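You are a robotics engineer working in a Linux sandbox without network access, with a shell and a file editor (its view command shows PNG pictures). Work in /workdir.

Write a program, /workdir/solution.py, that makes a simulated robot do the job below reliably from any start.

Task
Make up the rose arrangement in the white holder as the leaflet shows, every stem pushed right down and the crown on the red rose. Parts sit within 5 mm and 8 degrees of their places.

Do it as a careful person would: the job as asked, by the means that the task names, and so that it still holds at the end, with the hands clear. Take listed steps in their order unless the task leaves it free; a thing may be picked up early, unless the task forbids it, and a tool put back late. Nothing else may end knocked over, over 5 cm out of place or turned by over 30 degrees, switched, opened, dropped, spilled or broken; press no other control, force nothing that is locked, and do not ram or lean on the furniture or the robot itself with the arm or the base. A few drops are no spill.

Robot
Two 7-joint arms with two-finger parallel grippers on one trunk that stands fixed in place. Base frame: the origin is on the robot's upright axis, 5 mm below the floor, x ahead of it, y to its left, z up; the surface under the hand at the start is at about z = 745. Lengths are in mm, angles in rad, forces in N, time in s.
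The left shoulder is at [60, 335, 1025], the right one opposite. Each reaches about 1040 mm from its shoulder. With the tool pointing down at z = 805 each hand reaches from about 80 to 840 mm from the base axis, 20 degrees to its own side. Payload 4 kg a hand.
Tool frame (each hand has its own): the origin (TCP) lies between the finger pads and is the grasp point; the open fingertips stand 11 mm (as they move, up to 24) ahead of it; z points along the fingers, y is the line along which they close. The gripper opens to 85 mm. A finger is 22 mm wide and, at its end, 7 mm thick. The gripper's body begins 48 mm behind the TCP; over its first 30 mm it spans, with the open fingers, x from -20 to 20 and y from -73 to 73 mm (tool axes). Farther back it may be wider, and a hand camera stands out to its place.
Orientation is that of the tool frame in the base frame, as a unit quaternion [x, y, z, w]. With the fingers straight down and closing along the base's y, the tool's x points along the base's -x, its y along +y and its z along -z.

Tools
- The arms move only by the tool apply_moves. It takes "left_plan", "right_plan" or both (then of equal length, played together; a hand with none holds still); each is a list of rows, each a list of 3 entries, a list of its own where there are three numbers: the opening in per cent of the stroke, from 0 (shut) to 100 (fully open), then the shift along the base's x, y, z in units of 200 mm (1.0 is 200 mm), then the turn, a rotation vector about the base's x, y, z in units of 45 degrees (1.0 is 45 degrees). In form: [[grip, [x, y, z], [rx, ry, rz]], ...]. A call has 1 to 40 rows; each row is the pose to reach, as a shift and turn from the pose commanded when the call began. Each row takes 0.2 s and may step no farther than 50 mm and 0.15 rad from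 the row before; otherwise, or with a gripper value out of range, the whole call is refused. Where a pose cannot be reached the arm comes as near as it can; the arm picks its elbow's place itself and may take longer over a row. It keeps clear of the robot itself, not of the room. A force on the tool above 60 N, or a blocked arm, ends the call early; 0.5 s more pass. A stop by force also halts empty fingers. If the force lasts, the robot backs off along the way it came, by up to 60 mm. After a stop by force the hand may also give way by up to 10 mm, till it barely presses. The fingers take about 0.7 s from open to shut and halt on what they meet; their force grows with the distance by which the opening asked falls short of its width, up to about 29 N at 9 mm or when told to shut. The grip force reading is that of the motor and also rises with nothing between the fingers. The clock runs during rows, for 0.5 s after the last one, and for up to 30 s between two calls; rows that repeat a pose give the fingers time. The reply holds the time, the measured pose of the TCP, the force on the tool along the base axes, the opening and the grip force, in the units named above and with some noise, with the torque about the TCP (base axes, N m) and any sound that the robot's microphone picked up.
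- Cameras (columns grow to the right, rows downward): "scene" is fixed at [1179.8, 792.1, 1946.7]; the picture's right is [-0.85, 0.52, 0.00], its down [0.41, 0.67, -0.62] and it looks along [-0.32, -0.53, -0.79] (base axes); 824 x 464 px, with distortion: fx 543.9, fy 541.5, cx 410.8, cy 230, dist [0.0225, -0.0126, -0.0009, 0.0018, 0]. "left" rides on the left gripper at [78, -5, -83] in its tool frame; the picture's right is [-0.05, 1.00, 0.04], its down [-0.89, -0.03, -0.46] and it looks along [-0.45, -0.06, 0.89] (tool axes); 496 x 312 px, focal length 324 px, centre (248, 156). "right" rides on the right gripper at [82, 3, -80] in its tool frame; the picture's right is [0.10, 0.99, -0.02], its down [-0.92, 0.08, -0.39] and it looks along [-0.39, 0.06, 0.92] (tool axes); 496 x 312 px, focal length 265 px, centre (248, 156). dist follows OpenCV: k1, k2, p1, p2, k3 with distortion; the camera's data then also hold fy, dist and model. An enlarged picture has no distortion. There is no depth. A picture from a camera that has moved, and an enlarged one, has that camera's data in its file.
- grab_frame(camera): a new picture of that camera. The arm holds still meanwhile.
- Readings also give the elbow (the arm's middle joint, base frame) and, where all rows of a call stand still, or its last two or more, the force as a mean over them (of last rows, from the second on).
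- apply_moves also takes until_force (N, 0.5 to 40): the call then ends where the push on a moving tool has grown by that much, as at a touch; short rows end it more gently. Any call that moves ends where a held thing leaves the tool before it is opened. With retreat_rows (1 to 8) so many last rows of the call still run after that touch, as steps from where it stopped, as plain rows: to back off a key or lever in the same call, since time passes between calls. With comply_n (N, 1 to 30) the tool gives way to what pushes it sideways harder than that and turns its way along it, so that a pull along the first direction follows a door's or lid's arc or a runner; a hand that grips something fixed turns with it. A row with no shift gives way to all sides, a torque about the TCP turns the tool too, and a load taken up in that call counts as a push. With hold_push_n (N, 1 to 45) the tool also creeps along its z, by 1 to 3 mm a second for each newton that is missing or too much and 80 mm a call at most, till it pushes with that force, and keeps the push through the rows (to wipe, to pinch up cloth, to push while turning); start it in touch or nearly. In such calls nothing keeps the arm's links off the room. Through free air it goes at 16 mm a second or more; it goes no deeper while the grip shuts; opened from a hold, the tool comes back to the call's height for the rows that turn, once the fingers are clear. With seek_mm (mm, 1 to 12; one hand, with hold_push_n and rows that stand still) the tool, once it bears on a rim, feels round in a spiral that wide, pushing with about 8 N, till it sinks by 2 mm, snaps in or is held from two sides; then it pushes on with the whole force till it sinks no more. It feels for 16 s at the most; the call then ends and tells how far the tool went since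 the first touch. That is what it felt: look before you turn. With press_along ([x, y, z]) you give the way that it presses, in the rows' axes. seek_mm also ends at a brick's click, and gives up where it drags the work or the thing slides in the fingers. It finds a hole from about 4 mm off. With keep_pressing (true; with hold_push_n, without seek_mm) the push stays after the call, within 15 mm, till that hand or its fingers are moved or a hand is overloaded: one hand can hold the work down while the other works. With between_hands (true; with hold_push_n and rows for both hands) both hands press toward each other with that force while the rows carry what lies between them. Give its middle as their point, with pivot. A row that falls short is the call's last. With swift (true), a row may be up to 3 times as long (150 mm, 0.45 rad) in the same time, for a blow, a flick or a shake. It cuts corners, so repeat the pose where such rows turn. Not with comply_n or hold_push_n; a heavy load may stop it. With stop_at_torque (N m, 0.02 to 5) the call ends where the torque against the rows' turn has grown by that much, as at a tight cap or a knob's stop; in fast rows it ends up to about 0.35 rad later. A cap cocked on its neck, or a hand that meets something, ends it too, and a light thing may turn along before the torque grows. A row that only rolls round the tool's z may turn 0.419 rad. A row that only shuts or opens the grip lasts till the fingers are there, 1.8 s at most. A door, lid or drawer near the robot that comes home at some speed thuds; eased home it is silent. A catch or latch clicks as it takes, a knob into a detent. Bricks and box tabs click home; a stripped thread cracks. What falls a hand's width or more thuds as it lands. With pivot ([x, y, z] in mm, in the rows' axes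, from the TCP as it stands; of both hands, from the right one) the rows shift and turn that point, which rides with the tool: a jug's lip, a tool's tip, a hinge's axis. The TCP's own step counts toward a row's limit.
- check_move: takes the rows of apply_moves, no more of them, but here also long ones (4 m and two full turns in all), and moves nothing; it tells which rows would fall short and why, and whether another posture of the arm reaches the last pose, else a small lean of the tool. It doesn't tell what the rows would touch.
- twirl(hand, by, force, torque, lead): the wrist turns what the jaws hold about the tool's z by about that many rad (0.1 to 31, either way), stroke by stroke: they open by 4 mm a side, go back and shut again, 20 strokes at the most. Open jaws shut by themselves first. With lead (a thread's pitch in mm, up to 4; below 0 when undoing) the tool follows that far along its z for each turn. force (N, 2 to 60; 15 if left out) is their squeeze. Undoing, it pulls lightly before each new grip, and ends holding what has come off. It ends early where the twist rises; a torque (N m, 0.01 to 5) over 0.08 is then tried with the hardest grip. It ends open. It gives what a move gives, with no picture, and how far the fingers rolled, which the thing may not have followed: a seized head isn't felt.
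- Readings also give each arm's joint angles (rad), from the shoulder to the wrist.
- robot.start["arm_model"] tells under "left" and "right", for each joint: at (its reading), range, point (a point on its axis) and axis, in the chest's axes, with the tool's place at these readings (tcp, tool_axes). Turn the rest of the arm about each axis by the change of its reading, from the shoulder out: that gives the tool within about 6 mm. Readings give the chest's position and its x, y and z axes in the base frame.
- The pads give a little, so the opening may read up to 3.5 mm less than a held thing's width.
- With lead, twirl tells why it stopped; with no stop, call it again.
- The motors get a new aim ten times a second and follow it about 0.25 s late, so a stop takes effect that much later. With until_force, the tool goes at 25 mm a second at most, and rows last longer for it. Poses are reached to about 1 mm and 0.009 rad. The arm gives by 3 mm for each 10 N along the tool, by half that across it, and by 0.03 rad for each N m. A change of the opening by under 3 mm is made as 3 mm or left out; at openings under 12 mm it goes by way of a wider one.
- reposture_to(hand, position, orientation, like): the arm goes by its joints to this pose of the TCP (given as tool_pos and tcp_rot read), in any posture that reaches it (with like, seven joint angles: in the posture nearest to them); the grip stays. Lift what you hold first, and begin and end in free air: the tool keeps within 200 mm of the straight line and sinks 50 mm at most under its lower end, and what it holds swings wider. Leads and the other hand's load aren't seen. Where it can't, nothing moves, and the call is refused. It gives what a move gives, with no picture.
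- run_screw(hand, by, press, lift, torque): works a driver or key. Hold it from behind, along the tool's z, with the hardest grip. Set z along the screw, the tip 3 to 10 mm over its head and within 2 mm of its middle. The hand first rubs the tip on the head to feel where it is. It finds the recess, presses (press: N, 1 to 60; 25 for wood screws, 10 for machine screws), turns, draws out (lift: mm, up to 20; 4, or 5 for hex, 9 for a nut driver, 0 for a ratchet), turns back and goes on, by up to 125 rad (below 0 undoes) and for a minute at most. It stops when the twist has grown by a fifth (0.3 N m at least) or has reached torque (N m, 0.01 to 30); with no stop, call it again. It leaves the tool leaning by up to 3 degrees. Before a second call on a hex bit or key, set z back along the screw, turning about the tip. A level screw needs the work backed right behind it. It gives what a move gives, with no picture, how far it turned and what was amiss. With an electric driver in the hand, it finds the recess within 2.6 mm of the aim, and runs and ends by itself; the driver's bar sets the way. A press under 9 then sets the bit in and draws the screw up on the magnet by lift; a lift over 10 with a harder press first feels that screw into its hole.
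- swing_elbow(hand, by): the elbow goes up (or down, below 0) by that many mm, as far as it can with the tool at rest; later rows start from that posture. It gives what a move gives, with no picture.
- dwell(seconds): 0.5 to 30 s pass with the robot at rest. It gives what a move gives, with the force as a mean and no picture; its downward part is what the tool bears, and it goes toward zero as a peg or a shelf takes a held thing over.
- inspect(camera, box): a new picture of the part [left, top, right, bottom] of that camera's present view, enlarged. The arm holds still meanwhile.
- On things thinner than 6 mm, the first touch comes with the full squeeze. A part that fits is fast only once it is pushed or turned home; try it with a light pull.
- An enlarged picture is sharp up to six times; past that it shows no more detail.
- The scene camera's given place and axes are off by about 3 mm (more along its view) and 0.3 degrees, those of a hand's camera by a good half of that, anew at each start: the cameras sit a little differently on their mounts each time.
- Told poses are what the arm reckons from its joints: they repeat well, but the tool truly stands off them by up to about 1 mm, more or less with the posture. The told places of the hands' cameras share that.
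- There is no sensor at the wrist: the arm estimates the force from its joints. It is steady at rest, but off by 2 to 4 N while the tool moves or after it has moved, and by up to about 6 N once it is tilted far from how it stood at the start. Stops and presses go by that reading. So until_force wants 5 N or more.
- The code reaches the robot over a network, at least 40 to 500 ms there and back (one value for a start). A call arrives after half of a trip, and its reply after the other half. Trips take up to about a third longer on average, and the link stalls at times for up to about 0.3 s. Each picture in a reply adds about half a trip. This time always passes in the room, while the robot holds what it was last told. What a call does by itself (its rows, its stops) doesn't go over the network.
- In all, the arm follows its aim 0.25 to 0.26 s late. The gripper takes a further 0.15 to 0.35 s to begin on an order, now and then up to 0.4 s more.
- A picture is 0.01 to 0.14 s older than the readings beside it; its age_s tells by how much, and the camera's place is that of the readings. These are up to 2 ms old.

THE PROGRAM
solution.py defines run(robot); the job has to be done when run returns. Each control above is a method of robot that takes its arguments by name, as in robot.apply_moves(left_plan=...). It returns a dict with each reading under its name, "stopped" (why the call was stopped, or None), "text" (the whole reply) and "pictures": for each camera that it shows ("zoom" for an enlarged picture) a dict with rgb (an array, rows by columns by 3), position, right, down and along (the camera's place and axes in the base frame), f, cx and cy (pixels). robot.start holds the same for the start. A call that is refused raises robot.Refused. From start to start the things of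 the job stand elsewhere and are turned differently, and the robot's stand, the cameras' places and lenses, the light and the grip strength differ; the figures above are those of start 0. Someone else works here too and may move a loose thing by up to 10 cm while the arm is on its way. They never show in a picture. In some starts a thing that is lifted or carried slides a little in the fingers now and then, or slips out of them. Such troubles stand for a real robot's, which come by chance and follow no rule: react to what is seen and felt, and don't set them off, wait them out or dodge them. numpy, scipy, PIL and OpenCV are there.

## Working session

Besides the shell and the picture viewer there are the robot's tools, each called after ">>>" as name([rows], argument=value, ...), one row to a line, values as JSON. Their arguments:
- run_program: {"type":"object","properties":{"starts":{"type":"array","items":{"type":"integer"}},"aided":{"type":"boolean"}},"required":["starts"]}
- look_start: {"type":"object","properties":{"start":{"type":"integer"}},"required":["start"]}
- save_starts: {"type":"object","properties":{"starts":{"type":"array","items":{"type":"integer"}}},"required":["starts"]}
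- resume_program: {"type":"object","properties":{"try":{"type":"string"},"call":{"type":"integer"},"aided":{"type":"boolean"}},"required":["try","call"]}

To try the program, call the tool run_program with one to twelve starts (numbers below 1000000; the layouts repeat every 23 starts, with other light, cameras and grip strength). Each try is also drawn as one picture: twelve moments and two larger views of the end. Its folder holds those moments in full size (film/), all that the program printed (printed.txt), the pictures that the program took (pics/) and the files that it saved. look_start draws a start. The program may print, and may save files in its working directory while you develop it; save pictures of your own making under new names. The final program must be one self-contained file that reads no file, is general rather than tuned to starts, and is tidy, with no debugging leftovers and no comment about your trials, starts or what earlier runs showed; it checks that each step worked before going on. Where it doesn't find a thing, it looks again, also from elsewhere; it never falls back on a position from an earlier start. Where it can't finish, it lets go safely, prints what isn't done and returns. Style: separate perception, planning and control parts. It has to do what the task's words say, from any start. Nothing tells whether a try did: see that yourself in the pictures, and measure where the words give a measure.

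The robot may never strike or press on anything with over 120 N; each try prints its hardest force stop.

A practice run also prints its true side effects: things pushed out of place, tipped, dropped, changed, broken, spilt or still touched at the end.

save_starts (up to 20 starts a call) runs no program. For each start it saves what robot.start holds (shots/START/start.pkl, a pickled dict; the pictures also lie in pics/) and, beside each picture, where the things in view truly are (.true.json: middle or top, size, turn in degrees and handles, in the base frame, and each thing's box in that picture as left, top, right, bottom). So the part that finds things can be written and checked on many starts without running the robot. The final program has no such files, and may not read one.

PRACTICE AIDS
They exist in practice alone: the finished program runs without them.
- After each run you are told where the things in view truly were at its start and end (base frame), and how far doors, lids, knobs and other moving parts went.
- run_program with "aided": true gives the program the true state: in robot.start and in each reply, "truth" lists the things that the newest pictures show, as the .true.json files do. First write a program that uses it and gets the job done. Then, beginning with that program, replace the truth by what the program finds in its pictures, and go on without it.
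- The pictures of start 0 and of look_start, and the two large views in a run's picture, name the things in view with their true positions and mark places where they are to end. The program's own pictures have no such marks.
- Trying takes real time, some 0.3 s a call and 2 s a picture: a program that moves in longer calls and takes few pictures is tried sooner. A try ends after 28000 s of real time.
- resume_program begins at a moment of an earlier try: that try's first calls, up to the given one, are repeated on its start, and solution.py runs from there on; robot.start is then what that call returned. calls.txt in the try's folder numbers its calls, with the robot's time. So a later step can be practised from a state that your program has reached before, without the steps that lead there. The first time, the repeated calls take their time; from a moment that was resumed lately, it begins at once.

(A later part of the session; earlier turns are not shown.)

```bash
cd /workdir && cat src/00_head.py src/04_solids.py src/16_kinds.py
```

```text
import copy
from collections import Counter
from contextlib import contextmanager, suppress
from dataclasses import dataclass
from functools import cached_property, partial
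from itertools import product

import cv2
import numpy as np
from scipy import ndimage
from scipy.optimize import least_squares
from scipy.sparse.csgraph import dijkstra
from scipy.spatial import ConvexHull
from scipy.spatial.transform import Rotation

HANDS = ("left", "right")
UP = np.array([0.0, 0.0, 1.0])
USUAL_TABLE = 745.0


def other(hand):
    return HANDS[hand == HANDS[0]]


def unit(v):
    v = np.asarray(v, float)
    return v / np.maximum(np.linalg.norm(v, axis=-1, keepdims=True), 1e-12)


def norm(v):
    return np.linalg.norm(v, axis=-1)


def dot(a, b):
    return np.sum(a * b, axis=-1)


def across(v, axis):
    """The part of v that is square to a unit axis."""
    return v - dot(v, axis)[..., None] * axis


def heading(angle):
    """Level unit vector(s) at an angle from the base's x."""
    angle = np.asarray(angle, float)
    return np.stack([np.cos(angle), np.sin(angle), np.zeros_like(angle)], axis=-1)


def circle(count):
    return np.arange(count) * 2 * np.pi / count


def bearing(v):
    return np.arctan2(v[..., 1], v[..., 0])


def wrap(angle, period=2 * np.pi):
    return (angle + period / 2) % period - period / 2


def ramp(value, low, high):
    """0 at low, rising evenly to 1 at high."""
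    return np.clip((value - low) / (high - low), 0, 1)


def cheapest(cost, count):
    """Indices of the lowest finite costs, the lowest first."""
    return np.argsort(cost)[:min(count, np.isfinite(cost).sum())]


def angle_between(a, b):
    return np.arccos(np.clip(dot(unit(a), unit(b)), -1, 1))


def turn(rotvec):
    """Rotation matrices of rotation vectors, in any array shape."""
    rotvec = np.asarray(rotvec, float)
    return Rotation.from_rotvec(rotvec.reshape(-1, 3)).as_matrix().reshape(rotvec.shape + (3,))


def turn_between(start, end):
    """Rotation vector, in base axes, that takes one orientation to another."""
    return Rotation.from_matrix(end @ np.swapaxes(start, -1, -2)).as_rotvec()


def axes_from(z, x=None):
    """Right-handed axes (as columns) with this z, and an x as near as can be to the given one."""
    z = unit(z)
    if x is None:
        x = np.eye(3)[np.argmin(np.abs(z), axis=-1)]
    x = unit(across(np.asarray(x, float), z))
    z = np.broadcast_to(z, x.shape)
    return np.stack([x, np.cross(z, x), z], axis=-1)


class Pose:
    """A rigid placement, or an array of them: position p and axes r (as columns)."""

    def __init__(self, p, r):
        self.p, self.r = np.asarray(p, float), np.asarray(r, float)

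    def __matmul__(self, other):
        return Pose(self.p + (self.r @ other.p[..., None])[..., 0], self.r @ other.r)

    def __getitem__(self, index):
        return Pose(self.p[index], self.r[index])

    def inverse(self):
        back = np.swapaxes(self.r, -1, -2)
        return Pose(-(back @ self.p[..., None])[..., 0], back)

    def shifted(self, by):
        p = self.p + by
        return Pose(p, np.broadcast_to(self.r, p.shape + (3,)))

    def place(self, points):
        """Local points (n, 3) in the outer frame."""
        return np.asarray(points, float) @ np.swapaxes(self.r, -1, -2) + self.p[..., None, :]

    def point(self, *xyz):
        return self.p + self.r @ np.array(xyz, float)

    def local(self, points):
        return (points - self.p) @ self.r

    x = property(lambda self: self.r[..., 0])
    y = property(lambda self: self.r[..., 1])
    z = property(lambda self: self.r[..., 2])


def joined(poses):
    """Several arrays of poses as one."""
    return Pose(np.vstack([pose.p.reshape(-1, 3) for pose in poses]), np.vstack([pose.r.reshape(-1, 3, 3) for pose in poses]))


def segment_distance(points, a, b):
    along = np.clip(dot(points - a, b - a) / np.maximum(dot(b - a, b - a), 1e-9), 0, 1)
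    return norm(points - a - along[..., None] * (b - a))


class Rod:
    def __init__(self, a, b, radius):
        self.a, self.b, self.radius = a, b, radius
        self.middle, self.extent = (a + b) / 2, norm(b - a) / 2 + radius

    def distance(self, points):
        return segment_distance(points, self.a, self.b) - self.radius


class Box:
    def __init__(self, pose, half):
        self.pose, self.half = pose, np.asarray(half, float)
        self.middle, self.extent = pose.p, norm(self.half)

    def distance(self, points):
        over = np.abs(self.pose.local(points)) - self.half
        return norm(np.maximum(over, 0)) + np.minimum(over.max(axis=-1), 0)


class Lathe:
    """A solid of revolution whose section is a convex polygon of (radius, height), anticlockwise."""

    def __init__(self, pose, section):
        self.pose, self.section = pose, np.asarray(section, float)
        height = (self.section[:, 1].min() + self.section[:, 1].max()) / 2
        self.middle, self.extent = pose.point(0, 0, height), norm(self.section - [0, height]).max()

    def distance(self, points):
        local = self.pose.local(points)
        flat = np.stack([np.hypot(local[..., 0], local[..., 1]), local[..., 2]], axis=-1)
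        nearest, inside = np.inf, True
        for a, b in zip(self.section, np.roll(self.section, -1, axis=0)):
            if a[0] or b[0]:
                nearest = np.minimum(nearest, segment_distance(flat, a, b))
                inside = inside & ((flat - a) @ [a[1] - b[1], b[0] - a[0]] > 0)
        return np.where(inside, -nearest, nearest)


class Fence:
    """All that lies farther than a margin outside the ground plan of some points."""

    middle, extent = np.zeros(3), np.inf

    def __init__(self, points, margin):
        self.sides = ConvexHull(points[:, :2]).equations - [0, 0, margin]

    def distance(self, points):
        return -np.max(points[..., :2] @ self.sides[:, :2].T + self.sides[:, 2], axis=-1)


def clearance(poses, balls, solids, floor, cap=30.0):
    """Least gap, up to cap, from balls (x, y, z, radius) that ride on each pose to the solids and the floor."""
    points = poses.place(balls[:, :3])
    radii, squares = np.broadcast_to(balls[:, 3], points.shape[:-1]), np.einsum("...k,...k", points, points)
    gaps = np.minimum(points[..., 2] - radii - floor, cap)
    for solid in solids:
        near = squares - 2 * (points @ solid.middle) < (solid.extent + cap + balls[:, 3]) ** 2 - solid.middle @ solid.middle
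        if near.any():
            gaps[near] = np.minimum(gaps[near], solid.distance(points[near]) - radii[near])
    return gaps.min(axis=-1)


# ---------------------------------------------------------------- Perception: the parts of the set
# A part's pose has its origin at the stem's tip or in the middle of the foot, and its z towards the top.

STEM_RADIUS = 2.5


def stem_match(view, poses, tone, length, hidden=0.0):
    """How clearly a picture shows a stem of that tone, and how clearly it ends at the tip."""
    poses, cosine = facing(view, poses, 0)
    heights = np.linspace(4, length - 4, 7)
    probes = np.array([(0, y, h) for h in heights for y in (-4.6, -1.2, 1.2, 4.6)])
    values = view.sample(poses.place(probes))[..., tone].reshape(-1, 7, 4)
    ridge = soft(np.minimum(values[..., 1] - values[..., 0], values[..., 2] - values[..., 3]), 0.08)
    in_sight = ramp(length - np.reshape(hidden, (-1, 1)) - heights, 0, 6)
    onward = unit(across(poses.z, unit(view.pose.p - poses.p)))[:, None]
    end = view.sample(poses.point(0, 0, 2)[:, None] + np.array([[-4.0], [0]]) * onward)[..., tone]
    return (np.sum(ridge * in_sight, axis=1) / np.maximum(in_sight.sum(axis=1), 3),
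            soft(end[:, 1] - end[:, 0], 0.08) * in_sight[:, 0])


class Rose:
    tone = GREEN
    SWAY = 10.0  # how far the red one's top goes from resting on one side of its hole to resting on the other

    def __init__(self, colour, scale):
        self.name, self.red = colour + " rose", colour == "red"
        self.length = scale * (113.7 if self.red else 89.1)
        self.stem, self.middle, self.radius = self.length - 43.5 * scale, self.length - 23 * scale, 22.3 * scale
        self.thickness, self.bud = 2 * self.radius, 13.4 * scale
        self.head = scale * np.array([(0, -42), (7, -42), (19, -34), (22.3, -27), (22, -16), (10, 0), (0, 0)]) + [0, self.length]

    def solids(self, pose):
        return [Lathe(pose, self.head), Rod(pose.point(0, 0, STEM_RADIUS), pose.point(0, 0, self.stem), STEM_RADIUS)]

    def head_match(self, view, poses):
        edge, normals = outline(view, poses, self.head[2:])
        middle = poses.point(0, 0, self.middle + 4)[:, None]
        inside, outside = view.sample(edge - 2.5 * normals), view.sample(edge + 2.5 * normals)
        face = view.sample(middle + (edge - middle) * np.resize([0.3, 0.65], 16)[:, None])
        if self.red:
            return soft(inside - outside, 0.15)[..., RED].mean(axis=1) * 0.6 + soft(face[..., RED], 0.1).mean(axis=1) * 0.4
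        step = soft(np.abs(inside - outside) @ [1, 2, 1.5, 2], 0.25).mean(axis=1)
        tinted = ramp(face[..., WARM], 0.02, 0.08) * ramp(face[..., WARM], 0.55, 0.4)
        cream = tinted * ramp(face[..., GREEN] + face[..., RED], 0.15, 0.05)
        return 1.2 * step * np.nan_to_num(cream).mean(axis=1)

    def match(self, view, poses):
        turned, cosine = facing(view, poses, self.stem)
        hidden = np.maximum(0, self.radius * cosine / np.sqrt(1.0001 - cosine ** 2) - 13)
        ridge, end = stem_match(view, poses, GREEN, self.stem, hidden)
        calyx = view.sample(turned.place(10 * heading(np.linspace(-1.4, 1.4, 5)) + (self.stem + 4) * UP))
        calyx = soft(calyx[..., GREEN], 0.08).mean(axis=1) * ramp(cosine, 0.45, 0.15)
        return 0.4 * ridge + 0.15 * end + 0.1 * calyx + 0.4 * self.head_match(view, poses)


class Butterfly:
    """Its wings spread along its x."""

    name, tone, thickness = "butterfly", WARM, 2 * STEM_RADIUS
    WING = np.array([(3, 104.2), (9.8, 95.6), (15.8, 95.3), (19.2, 100), (19, 109), (14.4, 114.4), (19.1, 119.6), (23.9, 124.8),
                     (24.5, 134.2), (14.4, 132.9), (3, 124.3)])

    def __init__(self, scale):
        self.length, self.stem, self.middle, self.radius = scale * np.array([134.5, 96, 116, 24.6])
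        corners = scale * np.insert(self.WING, 1, 0, axis=1)
        edge, normals = (corners[1:] + corners[:-1]) / 2, unit(np.cross([0, 1, 0], np.diff(corners, axis=0)))
        self.edge, self.normals = (np.vstack([half, half * [-1, 1, 1]]) for half in (edge, normals))

    def solids(self, pose):
        wings = Box(Pose(pose.point(0, 0, self.middle), pose.r), [self.radius, 3, self.length - self.middle])
        return [wings, Rod(pose.point(0, 0, STEM_RADIUS), pose.point(0, 0, self.stem), STEM_RADIUS)]

    def head_match(self, view, poses):
        edge, normals, faces = poses.place(self.edge), self.normals @ np.swapaxes(poses.r, -1, -2), poses.y[:, None]
        outward = unit(np.cross(np.cross(faces, normals), view.pose.p - edge))
        outward *= np.sign(dot(outward, normals))[..., None]
        rim = edge + 1.2 * np.abs(dot(outward, faces))[..., None] * outward
        return sum(soft((view.sample(edge - width * normals) - view.sample(rim + width * outward))[..., WARM], 0.15).mean(axis=1)
                   for width in (1, 2.4)) / 2

    def match(self, view, poses):
        ridge, end = stem_match(view, poses, WARM, self.stem)
        return 0.4 * ridge + 0.05 * end + 0.6 * self.head_match(view, poses)


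class Crown:
    name, tone, stem = "crown", WARM, 0
    PLAY = 2.0  # its room round the red rose's bud

    def __init__(self, scale):
        self.length, self.middle, self.radius = scale * np.array([20.9, 10, 18.2])
        self.section = scale * np.array([(0, 0), (15.6, 0), (18.2, 20.9), (0, 20.9)])
        self.band = scale * np.array([(0, 0), (15.6, 0), (16.5, 12), (0, 12)])
        self.pearl_ring, self.pearl = scale * (16.4 * heading(circle(48)) + 20.4 * UP), scale * 1.82

    def solids(self, pose):
        return [Lathe(pose, self.section)]

    def match(self, view, poses):
        edge, normals = outline(view, poses, self.band, 20)
        inside, outside = (view.sample(edge + side * normals)[..., WARM] for side in (-1.2, 2.5))
        turned = facing(view, poses, self.middle)[0]
        wall = view.sample(turned.place(self.band[1, 0] * heading(circle(16)) + 5 * UP))[..., WARM]
        light = view.sample(turned.place(self.pearl_ring))
        light = np.nan_to_num(light[..., LIGHT] - light[..., WARM])
        beaded = np.abs(light @ np.exp(8j * circle(48))) / 48
        return 0.45 * soft(inside - outside, 0.2).mean(axis=1) + 0.3 * soft(wall, 0.3).mean(axis=1) + 0.4 * soft(beaded, 0.1)

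    def pearliness(self, view, near):
        """How much each pixel looks like the middle of a pearl: pale, with an edge all round."""
        size = self.pearl * view.project(near)[1]

        def moved(by):
            return cv2.warpAffine(view.tones, np.c_[np.eye(2), size * by[:2]], view.tones.shape[1::-1], borderMode=cv2.BORDER_REPLICATE)

        edges = [soft(np.abs(moved((1 - width) * way) - moved((1 + width) * way)).sum(axis=-1), 0.2)
                 for way in heading(circle(10)) for width in (0.2, 0.45)]
        return 2 * np.mean(edges, axis=0) ** 3 * ramp(cv2.GaussianBlur(view.tones[..., WARM], (0, 0), size / 2.5), 0.35, 0.15)


class Frill:
    name, tone, stem = "frill", LIGHT, 0

    def __init__(self, scale):
        self.length, self.middle, self.radius = scale * np.array([66.4, 63, 106])
        self.foot, self.slope = 81 * scale, np.radians(21)
        self.section = np.array([(0, 0), (self.foot + 3, 0), (self.radius + 3, self.length), (0, self.length)])

    def solids(self, pose):
        return [Lathe(pose, [*self.section[1:3], *(self.section[2:0:-1] - [6, 0])])]

    def match(self, view, poses, width=6.0):
        """Its rim is a black zigzag, between white pleats and whatever lies beyond."""
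        ways = heading(circle(91))
        rim = poses.place(self.radius * ways + self.middle * UP)
        normals = unit(np.cross(np.cross(UP, ways) @ np.swapaxes(poses.r, -1, -2), rim - view.pose.p))
        light = [view.sample(rim + side * normals)[..., LIGHT] for side in (-width, -width / 6, width / 6, width)]
        return 1.3 * soft(np.minimum(light[0], light[3]) - (light[1] + light[2]) / 2, 0.25).mean(axis=1)


class Block:
    """The wooden block that the stems stand in."""

    name, middle, stem = "block", 0.0, 0
    DEPTH = 32.2
    ROSE_HOLES = [(-35.5, -85.5), (35.5, -85.5), (-71, -22.6), (0, -22.6), (71, -22.6), (-35.5, 40), (35.5, 40)]
    PICK_HOLES = [(-69, 96.5), (0, 96.5), (69, 96.5)]

    def __init__(self, scale):
        self.half = scale * np.array([94.8, 113.8, 19])
        self.bottoms = scale * np.insert(self.ROSE_HOLES + self.PICK_HOLES, 2, 38 - self.DEPTH, axis=1)

    def solids(self, pose):
        return [Box(Pose(pose.point(0, 0, self.half[2]), pose.r), self.half)]

    def match(self, view, poses, width=3.0):
        normals = np.repeat(heading(circle(4)), 8, axis=0)
        foot = (normals + np.cross(UP, normals) * np.tile(np.linspace(-0.85, 0.85, 8), 4)[:, None]) * self.half
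        foot, normals = poses.place(foot), normals @ np.swapaxes(poses.r, -1, -2)
        edge = foot + 2 * self.half[2] * UP * (dot(normals, view.pose.p - foot) < 0)[..., None]
        step = soft((view.sample(edge - width * normals) - view.sample(edge + width * normals))[..., WARM], 0.15)
        mouths = poses.place(self.bottoms * [1, 1, 0] + 2 * self.half[2] * UP)
        around = view.sample(mouths[:, :, None] + 9 * heading(circle(4)))[..., LIGHT].min(axis=2)
        return step.mean(axis=1) + 0.5 * np.maximum(soft(around - view.sample(mouths)[..., LIGHT], 0.3), 0).mean(axis=1)


class Leaflet:
    """A folded board that stands like a tent. Its pose is in the middle of the ridge, with x from the print to the back."""

    name, middle, stem = "leaflet", 0.0, 0
    WIDTH, SPREAD = 1.575, 0.56
    PRINTS = [(0.138, 0.68, 0.085, GREEN, 1), (0.372, 0.11, 0.05, RED, 1), (0.862, 0.726, 0.02, RED, 1), (0.859, 0.218, 0.085, LIGHT, -1)]

    def __init__(self, table):
        self.table = table

    def solids(self, pose):
        height = pose.p[2] - self.table
        slants = [height * (side * self.SPREAD * pose.x - UP) for side in (-1, 1)]
        return [Box(Pose(pose.p + slant / 2, axes_from(slant, pose.y)), [self.WIDTH * height / 2 + 4, 6, norm(slant) / 2 + 4])
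                for slant in slants]

    def on_face(self, right, up):
        """Points of the print, given as shares of its width and height, for a leaflet 1 mm high."""
        right, up = np.broadcast_arrays(right, up)
        return np.stack([self.SPREAD * (up - 1), self.WIDTH * (0.5 - right), up - 1], axis=-1)

    def blank(self, views, pose):
        """Takes the print's green out of the pictures: the spots of the face that most of them show as green."""
        spots = pose.place((pose.p[2] - self.table) * self.on_face(*np.mgrid[0:1:120j, 0:1:90j]))
        greens = np.array([view.sample(spots, cv2.dilate(view.tones[..., GREEN], disc(3))) for view in views])
        printed = spots[np.sum(greens > 0.07, axis=0) > np.maximum(1, 0.45 * np.isfinite(greens).sum(axis=0))]
        for view in views:
            view.erase(GREEN, printed, 3)

    def match(self, view, poses):
        def tones(right, up):
            return view.sample(Pose(poses.p, (poses.p[:, 2, None, None] - self.table) * poses.r).place(self.on_face(right, up)))

        total, ring, run = 0, heading(circle(8)) * [1, 1.37, 0], np.linspace(0.08, 0.92, 8)
        for right, up, radius, tone, sign in self.PRINTS:
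            inside, outside = (tones(right + size * ring[:, 0], up + size * ring[:, 1]) for size in (0.6 * radius, radius + 0.03))
            total = total + 0.18 * soft(sign * (inside - outside)[..., tone], 0.15).mean(axis=1)
        for inner, outer in ((0.01, -0.015), (0.99, 1.015)):
            steps = np.hstack([tones(inner, run) - tones(outer, run), tones(run, inner) - tones(run, outer)])
            total = total + 0.2 * soft(steps[..., LIGHT], 0.15).mean(axis=1)
        return total


class Thing:
    """Something that was found: its kind and pose, the pictures that show it, and how clearly the two best do."""

    def __init__(self, kind, pose, views=(), seen=(0.0,)):
        self.kind, self.pose = kind, pose
        self.views = [view for view, merit in zip(views, seen) if merit > 0.3]
        self.best, self.second = np.sort(np.r_[0, 0, seen])[:-3:-1]
        self.clarity, self.stands = self.best + self.second, False

    middle = property(lambda self: self.pose.point(0, 0, self.kind.middle))

    def solids(self):
        return self.kind.solids(self.pose)

    def is_like(self, rival):
        return self.kind is rival.kind and norm(self.middle - rival.middle) < self.kind.radius


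def solids_of(things):
    return [solid for thing in things for solid in thing.solids()]


def distance_to(solids, points):
    return np.min([solid.distance(points) for solid in solids] + [np.full(points.shape[:-1], np.inf)], axis=0)
```

```bash
cd /workdir && cat src/48_grasps.py
```

```text
# ---------------------------------------------------------------- Planning: grasps and transfers

APPROACH = 60.0  # how far a hand comes in along its fingers
DETOUR = 12.0  # the cost of laying a part down to take it again
DROP = 0.4  # how far over its seat a part is let go if pressing it would rock the tall stems


class Grip:
    """A way to take a kind of part, as tool poses in the part's frame that lean by various angles about the closing line.

    The fingertips go a depth past the point, and feel their way on from there if the part may lie flat on something.
    """

    def __init__(self, point, closing, along, depth, width, play, leans, best, turns, seats=True, cost=0.0, feel=0.0):
        leans = np.radians(leans)
        axes = axes_from(along, np.cross(closing, along)) @ turn(np.outer(-leans, [0, 1, 0]))
        self.holds = Pose(point - (fingertip_reach(width) - depth) * axes[..., 2], axes)
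        self.costs = cost + 1.5 * np.abs(leans - np.radians(best))
        self.width, self.opening, self.seats, self.feel = width, width + 2 * play, seats, feel
        self.release = width + min(2 * play, 6 if width > 20 else 12)
        self.spins = upright(np.zeros((1, 3)), circle(turns))


def grips(kind):
    """A positive lean tips the part's lower end towards the hand's camera. Some grips serve only to move a part."""
    x, y = np.eye(3)[:2]
    if isinstance(kind, Frill):
        down, normal = turn(kind.slope * y) @ -UP, turn(kind.slope * y) @ x
        return [Grip(kind.radius * x + kind.middle * UP, side * normal, down, 22, 4, 12, range(-30, 31, 15), 0, 36) for side in (1, -1)]
    if isinstance(kind, Crown):
        return [Grip(0.65 * kind.length * UP, y, -UP, 8, 2 * kind.radius, play, range(-30, 31, 10), 0, 24, cost=cost)
                for play, cost in ((8, 0), (4, 1.5))]
    if isinstance(kind, Butterfly):
        return [Grip(kind.middle * UP, y, -UP, 12, kind.thickness, 9, range(-50, 51, 10), 10, 2),
                Grip((kind.length - 16) * UP, y, -UP, 12, kind.thickness, 9, [-75, -62, 62, 75], 10, 2)] + [
            Grip(height * UP, x, -UP, -6, kind.thickness, 7, [lean - 12, lean, lean + 12], lean, 2, False, cost + (lean < 0), 10)
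            for height, cost in ((kind.stem - 19, 0), (kind.stem - 35, 2), (20, 6)) for lean in (72, -72)]
    head = partial(Grip, kind.middle * UP, y, -UP, 11, kind.thickness)
    square = [head(6.5, range(-65, 76, 10), 18, 36), head(3.5, range(-65, 76, 10), 18, 36, cost=1.5),
              head(5, [*range(-125, -70, 15), *range(80, 126, 15)], 90, 36, False)]
    pinches = [Grip(height * UP, y, -UP, 6, 2 * STEM_RADIUS, play, range(75, 286, 15), 120, 36, False, cost)
               for height, play, cost in ((kind.stem - 18, 8, 1), (kind.stem - 15, 3.5, 3), (12, 3.5, 4))]
    skewed = [Grip(kind.middle * UP, skew @ y, skew @ -UP, 11, kind.thickness, 5, range(-120, 121, 15), 60, 36, False, 4)
              for skew in turn(np.outer([0.5, -0.5, 0.8, -0.8], x))]
    return square + pinches + skewed


def part_balls(kind):
    """A part as balls in its own frame."""
    if isinstance(kind, Frill):
        rings = [(kind.foot + 1, 5, 5, 40), ((kind.foot + kind.radius) / 2, kind.middle / 2, 5, 30), (kind.radius, kind.middle, 5, 40)]
    elif isinstance(kind, Crown):
        rings = [(kind.radius - 7, 5, 5, 10), (kind.radius - 5, kind.length - 5, 5, 10)]
    else:
        rings = [(0, height, STEM_RADIUS, 1) for height in np.linspace(STEM_RADIUS, kind.stem, 8)]
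        if isinstance(kind, Rose):
            rings += [(kind.radius - 12, kind.middle, 12, 8), (0, kind.length - 11, 11, 1)]
        else:
            rings += [(kind.radius - 4, kind.length - 4, 4, 2), (kind.radius - 9, kind.stem + 4, 4, 2)]
    return np.array([(*(out * heading(angle) + height * UP), size) for out, height, size, count in rings for angle in circle(count)])


class Reach:
    """The best tool poses of an arm for each hold: those in reach, with room for the hand on its way in and out."""

    def __init__(self, kinematics, tools, opening, rise, solids, floor, extra=0.0, least=1.2):
        self.tools, self.postures = tools, np.zeros(tools.p.shape[:-1] + (7,))
        self.cost = np.where(tools.z[..., 2] < -0.1, extra, np.inf)
        alive = np.isfinite(self.cost)
        if alive.any():
            options, cost = kinematics.postures(tools[alive])
            for shift in (-APPROACH * tools.z[alive], rise):
                nearby, awkward = kinematics.postures(tools[alive].shifted(shift))
                cost = np.where(np.abs(nearby - options).max(axis=-1) < 1.2, np.maximum(cost, awkward), np.inf)
            self.postures[alive] = options[np.arange(len(cost)), cost.argmin(axis=1)]
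            self.cost[alive] += cost.min(axis=1)
        gaps, balls, back = np.full(self.cost.shape, 6.0), hand_balls(opening), -APPROACH * tools.z
        for shift in (0, back / 4, back / 2, back, rise / 4, rise / 2, rise):
            alive = np.isfinite(self.cost) & (gaps > least)
            gaps[alive] = np.minimum(gaps[alive], clearance(tools.shifted(shift)[alive], balls, solids, floor, 6))
        self.cost += np.where(gaps > least, 6 * ramp(gaps, 6, -1) ** 2, np.inf)
        alive = np.isfinite(self.cost)
        if alive.any():
            self.cost[alive] += np.where(kinematics.forearm_gap(self.postures[alive], solids, floor) > 10, 0, np.inf)


def spun(parts, spins, holds):
    """Tool poses (hold, part and spin) for each hold on each of the parts in each of its like turns."""
    return joined([parts[:, None] @ spins])[None] @ holds[:, None]


def way_out(thing, scene):
    """The shift that lifts a part off its place: straight up unless something overhangs it."""
    if thing.stands:
        return 55 * unit(thing.pose.z + UP)
    ways = np.vstack([UP] + [unit(heading(circle(12)) * lean + UP) for lean in (0.4, 1, 2.5)])
    path = thing.pose.shifted(ways[:, None] * np.linspace(18, 70, 6)[:, None])
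    gaps = clearance(path, part_balls(thing.kind), scene.solids(thing), -np.inf, 4).min(axis=1)
    return 60 * ways[np.argmax(gaps + 2 * ways[:, 2])]


def crown_shifts(lean):
    """Where to take the crown, from round the bud of a rose that leans so far, for it to come to rest near the middle."""
    far = norm(lean)
    if far > Rose.SWAY / 2 + 0.5:
        return np.outer([far, far - Rose.SWAY - Crown.PLAY, min(0, far - Rose.SWAY + Crown.PLAY)], unit(lean))
    return np.outer([far, max(0, far - Crown.PLAY)], unit(lean))


@dataclass
class Pick:
    cost: float
    hand: str
    thing: Thing
    grip: Grip
    tool: Pose
    posture: np.ndarray
    rise: np.ndarray
    direct: bool


def least_costly(picks):
    return min((pick for pick in picks if np.isfinite(pick.cost)), key=lambda pick: pick.cost + 6 * pick.thing.stands, default=None)


@dataclass
class Load:
    """A part in a hand; hold is the tool's pose in the part's frame."""

    kind: object
    grip: Grip
    hold: Pose

    def balls(self):
        balls = part_balls(self.kind)
        return np.column_stack([self.hold.local(balls[:, :3]), balls[:, 3]])


@dataclass
class Put:
    tool: Pose
    posture: np.ndarray
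    place: object = None
    short: float = 0.0


class Planner:
    """Chooses which hand takes which part how, and where it puts it."""

    def __init__(self, scene, kinematics):
        self.scene, self.kinematics = scene, kinematics
        self.failed = {hand: [] for hand in HANDS}

    def _distrust(self, hand, tools):
        """A cost on tool poses like those that have gone wrong."""
        return sum(1.5 * (norm(tools.p - bad.p) < 15) * ramp(dot(tools.x, bad.x) + dot(tools.z, bad.z), 1.6, 2) for bad in self.failed[hand])

    def _seatings(self, hand, kind, grip, holds, in_block=False, least=2.0):
        """Ways to seat a part, which may be let go short of home once its stem is well in; and their (place, short)."""
        scene, spins = self.scene, grip.spins
        shorts = [DROP * (kind in (scene.butterfly, scene.crown))] + [12, 24] * bool(kind.stem)
        choices = [(place, short) for place in scene.open_places(kind) for short in shorts]
        if in_block:
            choices, spins = [(place, 0) for place in scene.block_places()], upright(np.zeros((1, 3)), circle(12))
        seats = joined([scene.seat(place).shifted(short * UP) for place, short in choices])
        choices = [choice for choice in choices for _ in spins.p]
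        tools = spun(seats, spins, holds)
        extra = np.array([(short > DROP) + short / 20 for _, short in choices]) + self._distrust(hand, tools)
        return Reach(self.kinematics[hand], tools, grip.release, 80 * UP, scene.obstacles(), scene.table, extra, least), choices

    def _takings(self, hand, thing, grip, rise):
        tools = spun(thing.pose[None], grip.spins, grip.holds)
        extra = grip.costs[:, None] + self._distrust(hand, tools) + 2 * np.abs(tools.y[..., 2]) * bool(thing.kind.stem)
        return Reach(self.kinematics[hand], tools, grip.opening, rise, self.scene.obstacles(thing), self.scene.table, extra)

    def pick(self, things, hand_costs):
        """The best grasp on one of the things that lets it be seated; failing that, one that lets it be laid down anew."""
        kind, picks = things[0].kind, []
        rises = [way_out(thing, self.scene) for thing in things]
        for grip in grips(kind):
            if any(pick.cost < grip.costs.min() + (1.5 if grip.seats else DETOUR) for pick in picks):
                break
            for hand, hand_cost in hand_costs.items():
                takings = [self._takings(hand, thing, grip, rise) for thing, rise in zip(things, rises)]
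                useful = np.any([np.isfinite(taking.cost).any(axis=1) for taking in takings], axis=0)
                onward = np.full(len(useful), np.inf)
                if grip.seats and useful.any():
                    onward[useful] = self._seatings(hand, kind, grip, grip.holds[useful])[0].cost.min(axis=1)
                for thing, rise, taking in zip(things, rises, takings):
                    aside = DETOUR * (1 + thing.stands) + 3 * (1 + taking.tools.z[..., 2])
                    cost = taking.cost + np.minimum(onward[:, None], aside) + hand_cost
                    best = np.unravel_index(cost.argmin(), cost.shape)
                    picks.append(Pick(cost[best], hand, thing, grip, taking.tools[best], taking.postures[best], rise,
                                      np.isfinite(onward[best[0]])))
        return least_costly(picks)

    def shove(self, things, hand_costs):
        """A stroke of the fingertips that pushes one of the things out of a tight spot; the pick's rise is the stroke."""
        for height in (-5, 7):
            pick = least_costly(self._shove(thing, way, run_up, height, hand, hand_costs[hand])
                                for thing, way, run_up, hand in product(things, heading(circle(24)), (16, 40, 65), HANDS))
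            if pick:
                return pick

    def _shove(self, thing, way, run_up, height, hand, hand_cost):
        scene, grip = self.scene, Grip(np.zeros(3), [0, 1, 0], -UP, 0, 14, 0, [0], 0, 18)
        solids, part, fingers = scene.obstacles(thing), part_balls(thing.kind), hand_balls(grip.opening)
        strokes = np.outer(range(0, 141, 10), way)
        gaps = clearance(thing.pose.shifted(strokes), part, solids, -np.inf)
        strokes = strokes[np.minimum.accumulate(gaps) > min(0, gaps[0]) - 7]
        slants = turn(np.vstack([np.zeros(3)] + [slant * heading(circle(18)) for slant in (0.25, 0.5, 0.75, 1)]))
        tools = spun(Pose(0 * slants[:, 0], slants), grip.spins, grip.holds)[0].shifted(
            np.r_[thing.middle[:2], max(thing.middle[2] + height, scene.table + 3.5)] - (thing.kind.radius + run_up) * way)
        extra = 2 * np.abs(tools.y @ way) + 2 * tools.z[:, 2] + run_up / 25 + self._distrust(hand, tools) if len(strokes) > 3 else np.inf
        reach = Reach(self.kinematics[hand], tools, grip.opening, 0 * UP, solids + thing.solids(), scene.table, extra + hand_cost)
        some = cheapest(reach.cost, 150) if np.isfinite(reach.cost).any() else [0]
        path = tools[some].shifted((strokes + (run_up - 10) * way)[:, None])
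        clear = np.all([clearance(path.shifted(-back * path.z), fingers, solids, scene.table, 4) > 1.5 for back in (0, 25, 50)], axis=0)
        ends = thing.middle + strokes
        gain = np.minimum(scene.room(ends, thing), 90) + np.minimum(scene.over_table(ends) - 30, 0) - 0.2 * np.abs(norm(strokes) - 70)
        cost = np.where(np.logical_and.accumulate(clear) & (norm(strokes) > 25)[:, None], reach.cost[some] - gain[:, None] / 10, np.inf)
        length, k = np.unravel_index(cost.argmin(), cost.shape)
        return Pick(cost.min(), hand, thing, grip, tools[some[k]], reach.postures[some[k]], strokes[length] + (run_up - 10) * way, False)

    def seat(self, hand, joints, load, in_block=False):
        """Where and how to seat a held part, in the arrangement or in the block."""
        if in_block and not self.scene.block_places():
            return None
        reach, choices = self._seatings(hand, load.kind, load.grip, load.hold[None], in_block, -1)
        cost = reach.cost[0] + 0.15 * norm(reach.postures[0] - joints)
        if np.isfinite(cost).any():
            best = self._best_rest(load.kind, reach.tools[0] @ load.hold.inverse(), np.arange(len(cost)), cost) if in_block else cost.argmin()
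            return Put(reach.tools[0, best], reach.postures[0, best], *choices[best])

    def poke(self, hand, joints, spot, bearings):
        """How to bring the shut fingertips down to a spot, with the line along which they close at one of the bearings."""
        grip = Grip(np.zeros(3), heading(0), -UP, 0, 0, 0, range(-30, 31, 10), 0, 1)
        tools = upright(spot[None], bearings)[None] @ grip.holds[:, None]
        reach = Reach(self.kinematics[hand], tools, 0, 0 * UP, self.scene.obstacles(), self.scene.table, grip.costs[:, None])
        cost = reach.cost + 0.3 * norm(reach.postures - joints) + self._distrust(hand, tools)
        best = np.unravel_index(cost.argmin(), cost.shape)
        return Put(tools[best], reach.postures[best]) if np.isfinite(cost[best]) else None

    def _rests(self, kind):
        """Poses in which a part can be left on free spots of the table, with their costs."""
        scene = self.scene
        spots = grid_around(scene.foot, 450, 45)
        room = scene.room(spots) - kind.radius
        cost = np.where(room > 25, 3 * ramp(room, 80, 25), np.inf) + np.maximum(0, 35 - scene.over_table(spots)) / 8
        chosen = cheapest(np.where(cost < 10, cost, np.inf), 24)
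        rests = upright(spots[chosen], circle(12) if kind.stem else [0])
        cost = np.repeat(cost[chosen], 12 if kind.stem else 1)
        if kind.stem:
            attitudes = product([-35, -17, 0, 15, 30, 47], [0]) if isinstance(kind, Rose) else product([-17, 0, 15], [0, 90])
            raised, rolled = np.radians(list(attitudes)).T
            axes, balls = turn(np.outer(np.pi / 2 + raised, [0, 1, 0])) @ turn(np.outer(rolled, UP)), part_balls(kind)
            sunk = np.max(balls[:, 3] - axes[:, 2] @ balls[:, :3].T, axis=1)
            rests = joined([rests[:, None] @ Pose(np.outer(sunk, UP) - kind.middle * across(axes[..., 2], UP), axes)])
            cost = (cost[:, None] + 6 * np.abs(raised)).ravel()
        return rests, np.where(clearance(rests, part_balls(kind), scene.solids(), -np.inf) > 12, cost, np.inf)

    def _best_rest(self, kind, rests, rest_of, cost):
        """Which of some ways to leave a part in one of the rests is best, counting the way from there to its seat."""
        onward = [(hand, grip, self._seatings(hand, kind, grip, grip.holds)[0].cost.min(axis=1, keepdims=True))
                  for hand in HANDS for grip in grips(kind)[:1 + isinstance(kind, Butterfly)]]
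        order, best, lowest = cheapest(cost, len(cost)), None, np.inf
        for k in order[np.sort(np.unique(rest_of[order], return_index=True)[1])][:120]:
            if cost[k] + 1 > lowest:
                break
            thing = Thing(kind, rests[rest_of[k]])
            total = cost[k] + min(DETOUR, *((self._takings(hand, thing, grip, 60 * UP).cost + rest).min() for hand, grip, rest in onward))
            if total < lowest:
                best, lowest = k, total
        return best

    def lay_down(self, hand, joints, load):
        """Where and how to put a held part on the table so that it can be taken again and seated."""
        kind, grip = load.kind, load.grip
        rests, extra = self._rests(kind)
        tools = spun(rests, grip.spins, load.hold[None])
        extra = np.repeat(extra, len(grip.spins.p)) + 3 * np.abs(tools.y[0, :, 2]) + self._distrust(hand, tools[0])
        usable = np.flatnonzero(np.isfinite(extra) & (tools.z[0, :, 2] < -0.3) & (np.abs(tools.y[0, :, 2]) < 0.45))
        if not len(usable):
            return None
        reach = Reach(self.kinematics[hand], tools[0, usable], grip.opening, 60 * UP, self.scene.obstacles(), self.scene.table - 2, extra[usable])
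        cost, rest_of = reach.cost + 0.1 * norm(reach.postures - joints), usable // len(grip.spins.p)
        best = self._best_rest(kind, rests, rest_of, cost)
        return None if best is None else Put(reach.tools[best], reach.postures[best])

    def station(self, hand, start, put, load, balls, mount, eye):
        """A pose and posture close to a put, where the hand's own camera and an eye see the held part against a plain ground."""
        scene, kinematics, kind = self.scene, self.kinematics[hand], load.kind
        ring = np.vstack([np.zeros(3)] + [radius * heading(circle(18)) for radius in (90, 140, 190)])
        home = (put.tool @ load.hold.inverse()).p
        middle = home + 40 * UP if isinstance(put.place, tuple) else scene.holder.top
        tips = np.vstack([middle + ring + height * UP for height in (50, 90, 130)])
        tools = put.tool.shifted(tips - home)
        options, cost = kinematics.postures(tools)
        cost = cost + 0.5 * norm(options - put.posture)
        postures, cost = options[np.arange(len(tips)), cost.argmin(axis=1)], cost.min(axis=1)
        cost += np.where(clearance(tools, balls, scene.obstacles(), scene.table) > 22, 0, np.inf)
        cost += 6 * ramp(scene.over_table(tips), 50, -40) + (norm(tools.p - put.tool.p) + 0.3 * norm(tools.p - start.p)) / 200
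        marks = tips + np.array([0, 0.4 * kind.length])[:, None, None] * UP
        if kind.tone != LIGHT:
            alike = solids_of(thing for thing in scene.fixtures + scene.loose if kind.tone == WARM or thing is not scene.block)
            for eyes, weight in (((tools @ mount).p, 3), (eye, 1)):
                cost += weight * np.mean(~backdrop_is_free(eyes, marks, scene.holder.solids()), axis=0)
                cost += weight * np.mean(~backdrop_is_free(eyes, marks, alike), axis=0) / 3
        for k in cheapest(cost, 40):
            cost[k] -= 1.5 * sight_is_free(eye, marks[:, k], kinematics.solids(postures[k], 5)).all()
        best = cost.argmin()
        return (tools[best], postures[best]) if np.isfinite(cost[best]) else (put.tool.shifted(130 * UP), put.posture)
```

```bash
cd /workdir && cat src/20_scene.py src/64_lookout.py
```

```text
# ---------------------------------------------------------------- Perception: what is where

class Scene:
    """All that is known of the things on the table, and which places of the arrangement are filled.

    A place is "frill", "crown", the number of a hole in the foam, or the coordinates of a hole in the block.
    """

    EXTENT = 520
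    ROBOT_PLACE = [(x, y, 0) for x, reach in ((-200, 760), (150, 760), (420, 560)) for y in (-reach, reach)]

    def __init__(self, holder):
        self.holder, self.leaflet, self.block = holder, None, None
        self.loose, self.seated, self.unchecked, self.phantoms, self.surveyed = [], {}, [], [], False
        self.ground = holder.top + 70 * heading(circle(8))
        self.size_up()

    def size_up(self):
        """The kinds of part at the holder's scale, and the leaflet's steps with the places that each fills."""
        scale = self.holder.scale
        self.frill, self.cream, self.red = Frill(scale), Rose("cream", scale), Rose("red", scale)
        self.butterfly, self.crown = Butterfly(scale), Crown(scale)
        self.steps = {self.frill: ["frill"], self.cream: Holder.RING, self.red: Holder.CENTRE,
                      self.butterfly: Holder.OUTER, self.crown: ["crown"]}

    table = property(lambda self: self.holder.table)
    foot = property(lambda self: np.r_[self.holder.top[:2], self.table])
    fixtures = property(lambda self: [thing for thing in (self.leaflet, self.block) if thing] + list(self.seated.values()))

    def solids(self, without=None):
        return self.holder.solids() + solids_of(thing for thing in self.fixtures + self.loose if thing is not without)

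    def obstacles(self, without=None):
        """The solids, and the unknown room beyond the robot's place and the things."""
        return self.solids(without) + [Fence(np.vstack([self.ground, self.ROBOT_PLACE]), 150)]

    def open_places(self, kind):
        return [place for place in self.steps[kind] if place not in self.seated]

    def block_places(self):
        """The holes of the block that have room round them."""
        holes = [tuple(bottom) for bottom in self.block.kind.bottoms] if self.block else []
        column = np.outer([35, 70, 115], UP)
        return [hole for hole in holes if distance_to(self.solids(self.block), self.seat(hole).p + column).min() > 35]

    def next_kind(self):
        return next((kind for kind in self.steps if self.open_places(kind)), None)

    def spares(self, kind):
        return [thing for thing in self.loose if thing.kind is kind]

    def lacking(self, kind):
        return len(self.open_places(kind)) - len(self.spares(kind))

    def book(self, thing, place):
        """Notes that a part has been put into a place."""
        thing.stands = True
        if isinstance(place, tuple):
            self.loose.append(thing)
        else:
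            self.seated[place] = thing
            self.forget(thing)

    def forget(self, thing):
        """Notes that a part may have moved: a loose one has to be found anew, a seated one checked."""
        self.loose = [known for known in self.loose if known is not thing]
        self.unchecked = [place for place, known in self.seated.items() if known is thing or place in self.unchecked]

    def unseat(self, place):
        thing = self.seated.pop(place)
        self.forget(thing)
        return thing

    def shortfalls(self):
        """What is missing from the arrangement or doesn't sit as it should, in words."""
        words = [f"{len(self.open_places(kind))} x {kind.name} not placed" for kind in self.steps if self.open_places(kind)]
        return words + [f"a {thing.kind.name} isn't seen to sit true" for place, thing in self.seated.items()
                        if place in self.unchecked or norm(self.offset(place, thing.kind.length / 2)) > 5 or self.turned(place) > 8]

    def seat(self, place):
        """The pose that a part has when it is home in that place."""
        holder = self.holder
        if place == "frill":
            return Pose(self.foot + holder.DISH * holder.scale * UP, np.eye(3))
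        if place == "crown":
            return self.seat(Holder.CENTRE[0]).shifted((self.red.length - self.red.bud) * UP)
        if isinstance(place, tuple):
            return Pose(self.block.pose.point(*place), np.eye(3))
        return Pose(holder.holes[place] - holder.DEPTH * holder.scale * UP, turn((holder.ANGLES[place] + holder.yaw + np.pi / 2) * UP))

    def mouth(self, place):
        """Where a part first meets its place, as a shift from its seat. The crown meets a rose that may lean."""
        if place == "crown":
            return self.seated[Holder.CENTRE[0]].pose.point(0, 0, self.red.length) - self.seat(place).p
        depth = Block.DEPTH if isinstance(place, tuple) else Holder.HEIGHT - Holder.DISH if place == "frill" else Holder.DEPTH
        return depth * self.holder.scale * UP

    def offset(self, place, height):
        """How far a point on the axis of a seated part is from where it belongs."""
        return self.seated[place].pose.point(0, 0, height) - self.seat(place).point(0, 0, height)

    def turned(self, place):
        """By how many degrees a seated part is turned wrong."""
        pose = self.seated[place].pose
        twist = wrap(bearing(pose.x) - bearing(self.seat(place).x), np.pi) * (place in Holder.OUTER)
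        return np.degrees(np.hypot(twist, angle_between(pose.z, UP)))

    def flaw(self, place):
        """What should be put right about a seated part, if anything. The tall parts may lean too far in their loose holes."""
        kind = self.seated[place].kind
        off = self.offset(place, kind.middle)
        flaws = {"high": off[2] > 4, "leaning": norm(off[:2]) > {self.butterfly: 5.3, self.crown: 4.2}.get(kind, np.inf),
                 "turned": self.turned(place) > 7}
        return next((flaw for flaw in flaws if flaws[flaw]), None)

    def room(self, spots, without=None):
        """How far it is from the air over spots of the table to the nearest solid."""
        return np.min([distance_to(self.solids(without), across(spots, UP) + (self.table + height) * UP) for height in (20, 70, 120)], axis=0)

    def over_table(self, points):
        """How far points are inside the part of the table on which things have been seen to stand."""
        return Fence(self.ground, 0).distance(points)

    def find_fixtures(self, views):
        """Finds the leaflet and the block. One that is known counts as moved only if two pictures say so."""
        def latest(old, new):
            moved = old and new and np.sum(np.diff(support(old.kind.match, views, joined([old.pose, new.pose]))) > 0.15) > 1
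            return new if moved or not old else old

        self.leaflet = latest(self.leaflet, find_leaflet(views, Leaflet(self.table), self.foot))
        block = latest(self.block, find_block(views, Block(self.holder.scale), self.foot, self.EXTENT))
        if block is not self.block:
            self.block, self.loose = block, [thing for thing in self.loose if not thing.stands]
            self.ground = np.vstack([self.ground, block.pose.place(heading(circle(8)) * block.kind.half)])
        if self.leaflet:
            self.ground = np.vstack([self.ground, self.leaflet.pose.p])

    def take_stock(self, views):
        """Finds all that isn't seated, keeping in mind what these pictures miss; tells whether nothing is lacking."""
        foot, roses = self.foot, [self.cream, self.red]
        self.find_fixtures(views)
        earlier, self.loose = self.loose, []
        self.admit(find_standing(views, self.block, roses, self.butterfly) if self.block else [])
        if self.lacking(self.frill):
            self.admit([find_frill(views, self.frill, foot, self.EXTENT)])
        views = [view.copy() for view in views]
        if self.leaflet:
            self.leaflet.kind.blank(views, self.leaflet.pose)
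        self.admit([thing for thing in earlier if thing.stands])
        if self.lacking(self.crown):
            self.admit([find_crown(views, self.crown, foot, self.EXTENT, self.solids() + solids_of(self.phantoms))])
        for kinds in (roses, [self.butterfly]):
            count = sum(self.lacking(kind) for kind in kinds)
            if count:
                self.admit(find_loose(views, kinds, count + 1, foot, self.EXTENT + 150, self.solids()))
        self.admit(earlier)
        self.ground, self.surveyed = thinned(np.vstack([self.ground] + [thing.middle for thing in self.loose]), 10), True
        return self.leaflet and self.block and not any(self.lacking(kind) for kind in self.steps)

    def admit(self, things):
        """Adds parts that aren't known yet, keeping the clearest where there are more than the set has left."""
        known = self.loose + self.phantoms
        new = [thing for thing in things if thing and not any(thing.is_like(rival) for rival in known)]
        ranked, self.loose = sorted(self.loose + new, key=lambda thing: -thing.clarity), []
        for thing in ranked:
            if self.lacking(thing.kind) > 0:
                self.loose.append(thing)

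    def track_holder(self, views):
        """Follows the holder, which may have been nudged or moved; tells whether its place is sure."""
        holder, frill = self.holder, self.seated.get("frill")
        before, trial = Pose(holder.top, turn(holder.yaw * UP)), copy.copy(holder)
        empty = [number for number in range(len(holder.holes)) if number not in self.seated]

        def sighted(reach, swing, least):
            every = [Sighting(view, trial, reach, swing, empty) for view in views if empty]
            return sorted((sighting for sighting in every if len(sighting.numbers) >= least), key=lambda sighting: -len(sighting.numbers))

        sightings = sighted(7, 0.12, 5) or sighted(130, np.pi / 3, 7 if frill else 6)
        if frill and not sightings:
            rim = fit(self.frill, views, frill.pose, [2, 2, 0], 0)
            rim = rim if rim.clarity > 0.4 else find_frill(views, self.frill, frill.pose.p, 150)
            if rim is None:
                return False
            moved = norm(rim.pose.p - frill.pose.p) > 5
            trial.top = holder.top + moved * (rim.pose.p - frill.pose.p)
            sightings = sighted(7, np.pi if moved else 0.12, min(len(empty), 2 + moved))
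            if moved and empty and not sightings:
                return False
            holder.top = trial.top
        if sightings:
            follow_holder(holder, sightings)
        motion = Pose(holder.top, turn(holder.yaw * UP)) @ before.inverse()
        for thing in self.seated.values():
            thing.pose = motion @ thing.pose
        return bool(frill or sightings)

    def check_place(self, views, kind, place):
        """Books a part as seated, and how it sits, if two pictures show it in its place; tells whether they do."""
        seat = self.seat(place)
        if kind.stem:
            thing = fit_standing(views, kind, seat, loosely=True)
        else:
            thing = fit(kind, views, upright(grid_around(seat.p, 8, 2)), 1.5, 0.03, penalty=lambda poses: angle_between(poses.z, UP) ** 2)
        if kind is self.crown:
            thing = fit_pearls(views, kind, thing.pose)
        thing.stands = thing.second > (0.4 if isinstance(kind, Rose) else 0.2) and thing.best > 0.45
        if thing.stands:
            self.seated[place], self.unchecked = thing, [due for due in self.unchecked if due != place]
        return thing.stands


# ---------------------------------------------------------------- Control: getting about and looking

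class Lookout:
    """Takes the hands from place to place, and keeps the scene up to date with their cameras."""

    def __init__(self, robot):
        readings = dict(robot.start)
        self.arms = {hand: Arm(robot, hand, readings) for hand in HANDS}
        self.cameras = Cameras(robot, self.arms)
        self.scene, self.parked, self.visited = None, set(), np.zeros((0, 3))

    def _room(self, hand):
        """What an arm has to keep clear of. It stays high till the leaflet, the tallest thing, has been found."""
        beside = self.arms[other(hand)]
        solids = beside.kinematics.solids(beside.joints, 25)
        if self.scene and self.scene.leaflet:
            return solids + self.scene.obstacles(), self.scene.table + (50 if self.scene.surveyed else 140)
        return solids, USUAL_TABLE + 305

    def travel(self, hand, goal, posture):
        self.parked.discard(hand)
        self.arms[hand].travel(goal, posture, *self._room(hand))

    def _travel_to_any(self, hand, goals):
        for goal, posture in goals:
            with suppress(NoWay):
                self.travel(hand, goal, posture)
                return True
        return False

    def park(self, hand):
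        work = self.scene.ground if self.scene else np.array([[600, 0, USUAL_TABLE]])
        if hand not in self.parked and self._travel_to_any(hand, resting_poses(self.arms[hand].kinematics, work, self.cameras.eye)):
            self.parked.add(hand)

    def aim(self, hand, target, eyes, cost, roll=0.0):
        """Points a hand's camera at the target from the cheapest eye that it can get to; tells whether it could."""
        arm, mount = self.arms[hand], self.cameras.mounts[hand]
        if arm.opening > 20:
            arm.grip(14)
        arrived = self._travel_to_any(hand, viewpoints(arm.kinematics, arm.joints, mount, arm.balls, target, eyes, cost, *self._room(hand), roll))
        self.visited = np.vstack([self.visited[-20:], (arm.pose @ mount).p])
        return arrived

    def _staleness(self, eyes):
        """A cost on camera places near those of the latest looks."""
        return 0.5 * ramp(norm(eyes[:, None] - self.visited), 150, 0).sum(axis=1)

    def nearer(self, point):
        """The hand that gets to a point more easily."""
        return min(HANDS, key=lambda hand: norm(point - self.arms[hand].kinematics.shoulder) + 150 * (hand in self.parked))

    def find_holder(self):
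        """Finds the holder, learns the cameras' errors on it, and takes stock of the table."""
        views = list(self.cameras.first.values())
        for angle in (0, 0.5, -0.5, 1, -1):
            for top in find_foam(views)[:2]:
                self.scene = Scene(Holder(top))
                overviews = self._calibrate()
                if overviews:
                    return self.survey(views=overviews)
            self.scene, target = None, 650 * heading(angle) + USUAL_TABLE * UP
            hand, eyes = self.nearer(target), eyes_around(target, [560], [60, 75])
            self.park(other(hand))
            self.aim(hand, target, eyes, norm(eyes) / 100)
            views = [self.cameras.whole(hand), self.cameras.whole("scene")]
        raise Trouble("the holder wasn't found")

    def _calibrate(self):
        """Looks at the foam's holes with all cameras. Gives the wide pictures, or nothing if the pictures disagree."""
        scene, holder, sightings, overviews = self.scene, self.scene.holder, [], []

        def sight(camera, margin):
            sighting = Sighting(self.cameras.close_up(camera, holder.top, margin), holder, 45, 0.1 if sightings else np.pi / 3)
            if len(sighting.numbers) >= 6:
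                sightings.append(sighting)
                holder.top, holder.yaw = sighting.top, sighting.yaw

        def hover(hand, offset, roll):
            eyes = eyes_around(holder.top, norm(offset) * np.array([1, 1.15, 1.3]), [45, 55, 65, 75, 85])
            return self.aim(hand, holder.top, eyes, norm(eyes - holder.top - offset) / 100, roll)

        first = other(self.nearer(holder.top))
        for hand in (first, other(first)):
            self.park(other(hand))
            side = bearing(self.arms[hand].kinematics.shoulder - holder.top)
            for sign in (-1, 1):
                if hover(hand, 130 * heading(side + sign) + 370 * UP, 1.2 * sign):
                    overviews.append(self.cameras.whole(hand))
                    sight(hand, 100)
            if sightings and not scene.leaflet:
                calibrate(holder, sightings, self.cameras.mountings)
                scene.find_fixtures(overviews + list(self.cameras.first.values()))
            for sign in (1, -1):
                if scene.leaflet and hover(hand, 20 * heading(side) + 190 * UP, 1.2 * sign):
                    sight(hand, 78)
        self.park(other(first))
        sight("scene", 100)
        if len(sightings) < 3:
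            return []
        calibrate(holder, sightings, self.cameras.mountings)
        scene.size_up()
        return overviews if all(norm(sighting.errors(holder).mean(axis=0)) < 2 for sighting in sightings) else []

    def survey(self, focus=None, views=(), rounds=3):
        """Looks over the table, most of all round the focus, till all parts are found or the rounds are over."""
        scene, aimed = self.scene, []
        for hand in HANDS:
            self.park(hand)
        views = [*views, self.cameras.close_up("scene", scene.holder.top, 480)]
        for round_number in range(rounds):
            while len(aimed) < 3 * (round_number + 1) or len(views) < 7 > len(aimed):
                target, eyes, cost = next_view(scene, views, aimed, focus)
                aimed.append(target)
                hand = self.nearer(target)
                self.park(other(hand))
                if self.aim(hand, target, eyes, cost + self._staleness(eyes)):
                    views.append(self.cameras.whole(hand))
            if scene.take_stock(views):
                return

    def _view_holder(self, hand, elevation, focus, fresh):
        """Pictures of the holder by a hand's camera, which is aimed near the focus, and by the scene camera."""
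        top, beside = self.scene.holder.top + 30 * UP, self.arms[other(hand)]
        target = top if focus is None else (top + 2 * focus) / 3
        eyes = eyes_around(target, [270, 340, 420], [50, 62, 75, 85])
        ways = unit(eyes - target)
        cost = np.abs(np.degrees(np.arcsin(ways[:, 2])) - elevation) / 15 + norm(eyes - target) / 150 + 2 * ways @ unit(self.cameras.eye - top)
        hidden = ~sight_is_free(eyes[:, None], self.scene.holder.holes, beside.kinematics.solids(beside.joints, 5))
        aimed = self.aim(hand, target, eyes, cost + 4 * hidden.mean(axis=1) + fresh * self._staleness(eyes))
        return [self.cameras.close_up(camera, top, 135) for camera in [hand] * aimed + ["scene"]]

    def track_holder(self, hand, focus=None, fresh=False):
        """Makes sure where the holder stands; gives the pictures that show it, the scene camera's last."""
        for elevation in (60 if fresh else 75, 85, 55):
            views = self._view_holder(hand, elevation, focus, fresh)
            if self.scene.track_holder(views):
                return views
            self.scene.track_holder([self.cameras.whole(hand), self.cameras.close_up("scene", self.scene.holder.top, 240)])
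            focus, fresh = None, True
        raise Trouble("the holder isn't where it was")

    def examine(self, hand, kind, place, looks=3):
        """Looks at a place of the arrangement, from new sides if something seems amiss; tells whether it holds such a part."""
        self.park(other(hand))
        views, seen = [], False
        for look in range(looks):
            views = views[:-1] + self.track_holder(hand, self.scene.seat(place).point(0, 0, kind.middle), look > 0)
            seen = self.scene.check_place(views, kind, place) or seen
            if seen and self.scene.flaw(place) in (None, "leaning")[:look + 1]:
                break
        return seen

    def review(self, hand, places):
        """Looks at parts that later work may have rocked, and notes those that need a closer look."""
        self.park(other(hand))
        scene, views = self.scene, self.track_holder(hand)
        for place in places:
            if not scene.check_place(views, scene.seated[place].kind, place) or scene.flaw(place):
                scene.forget(scene.seated[place])
```

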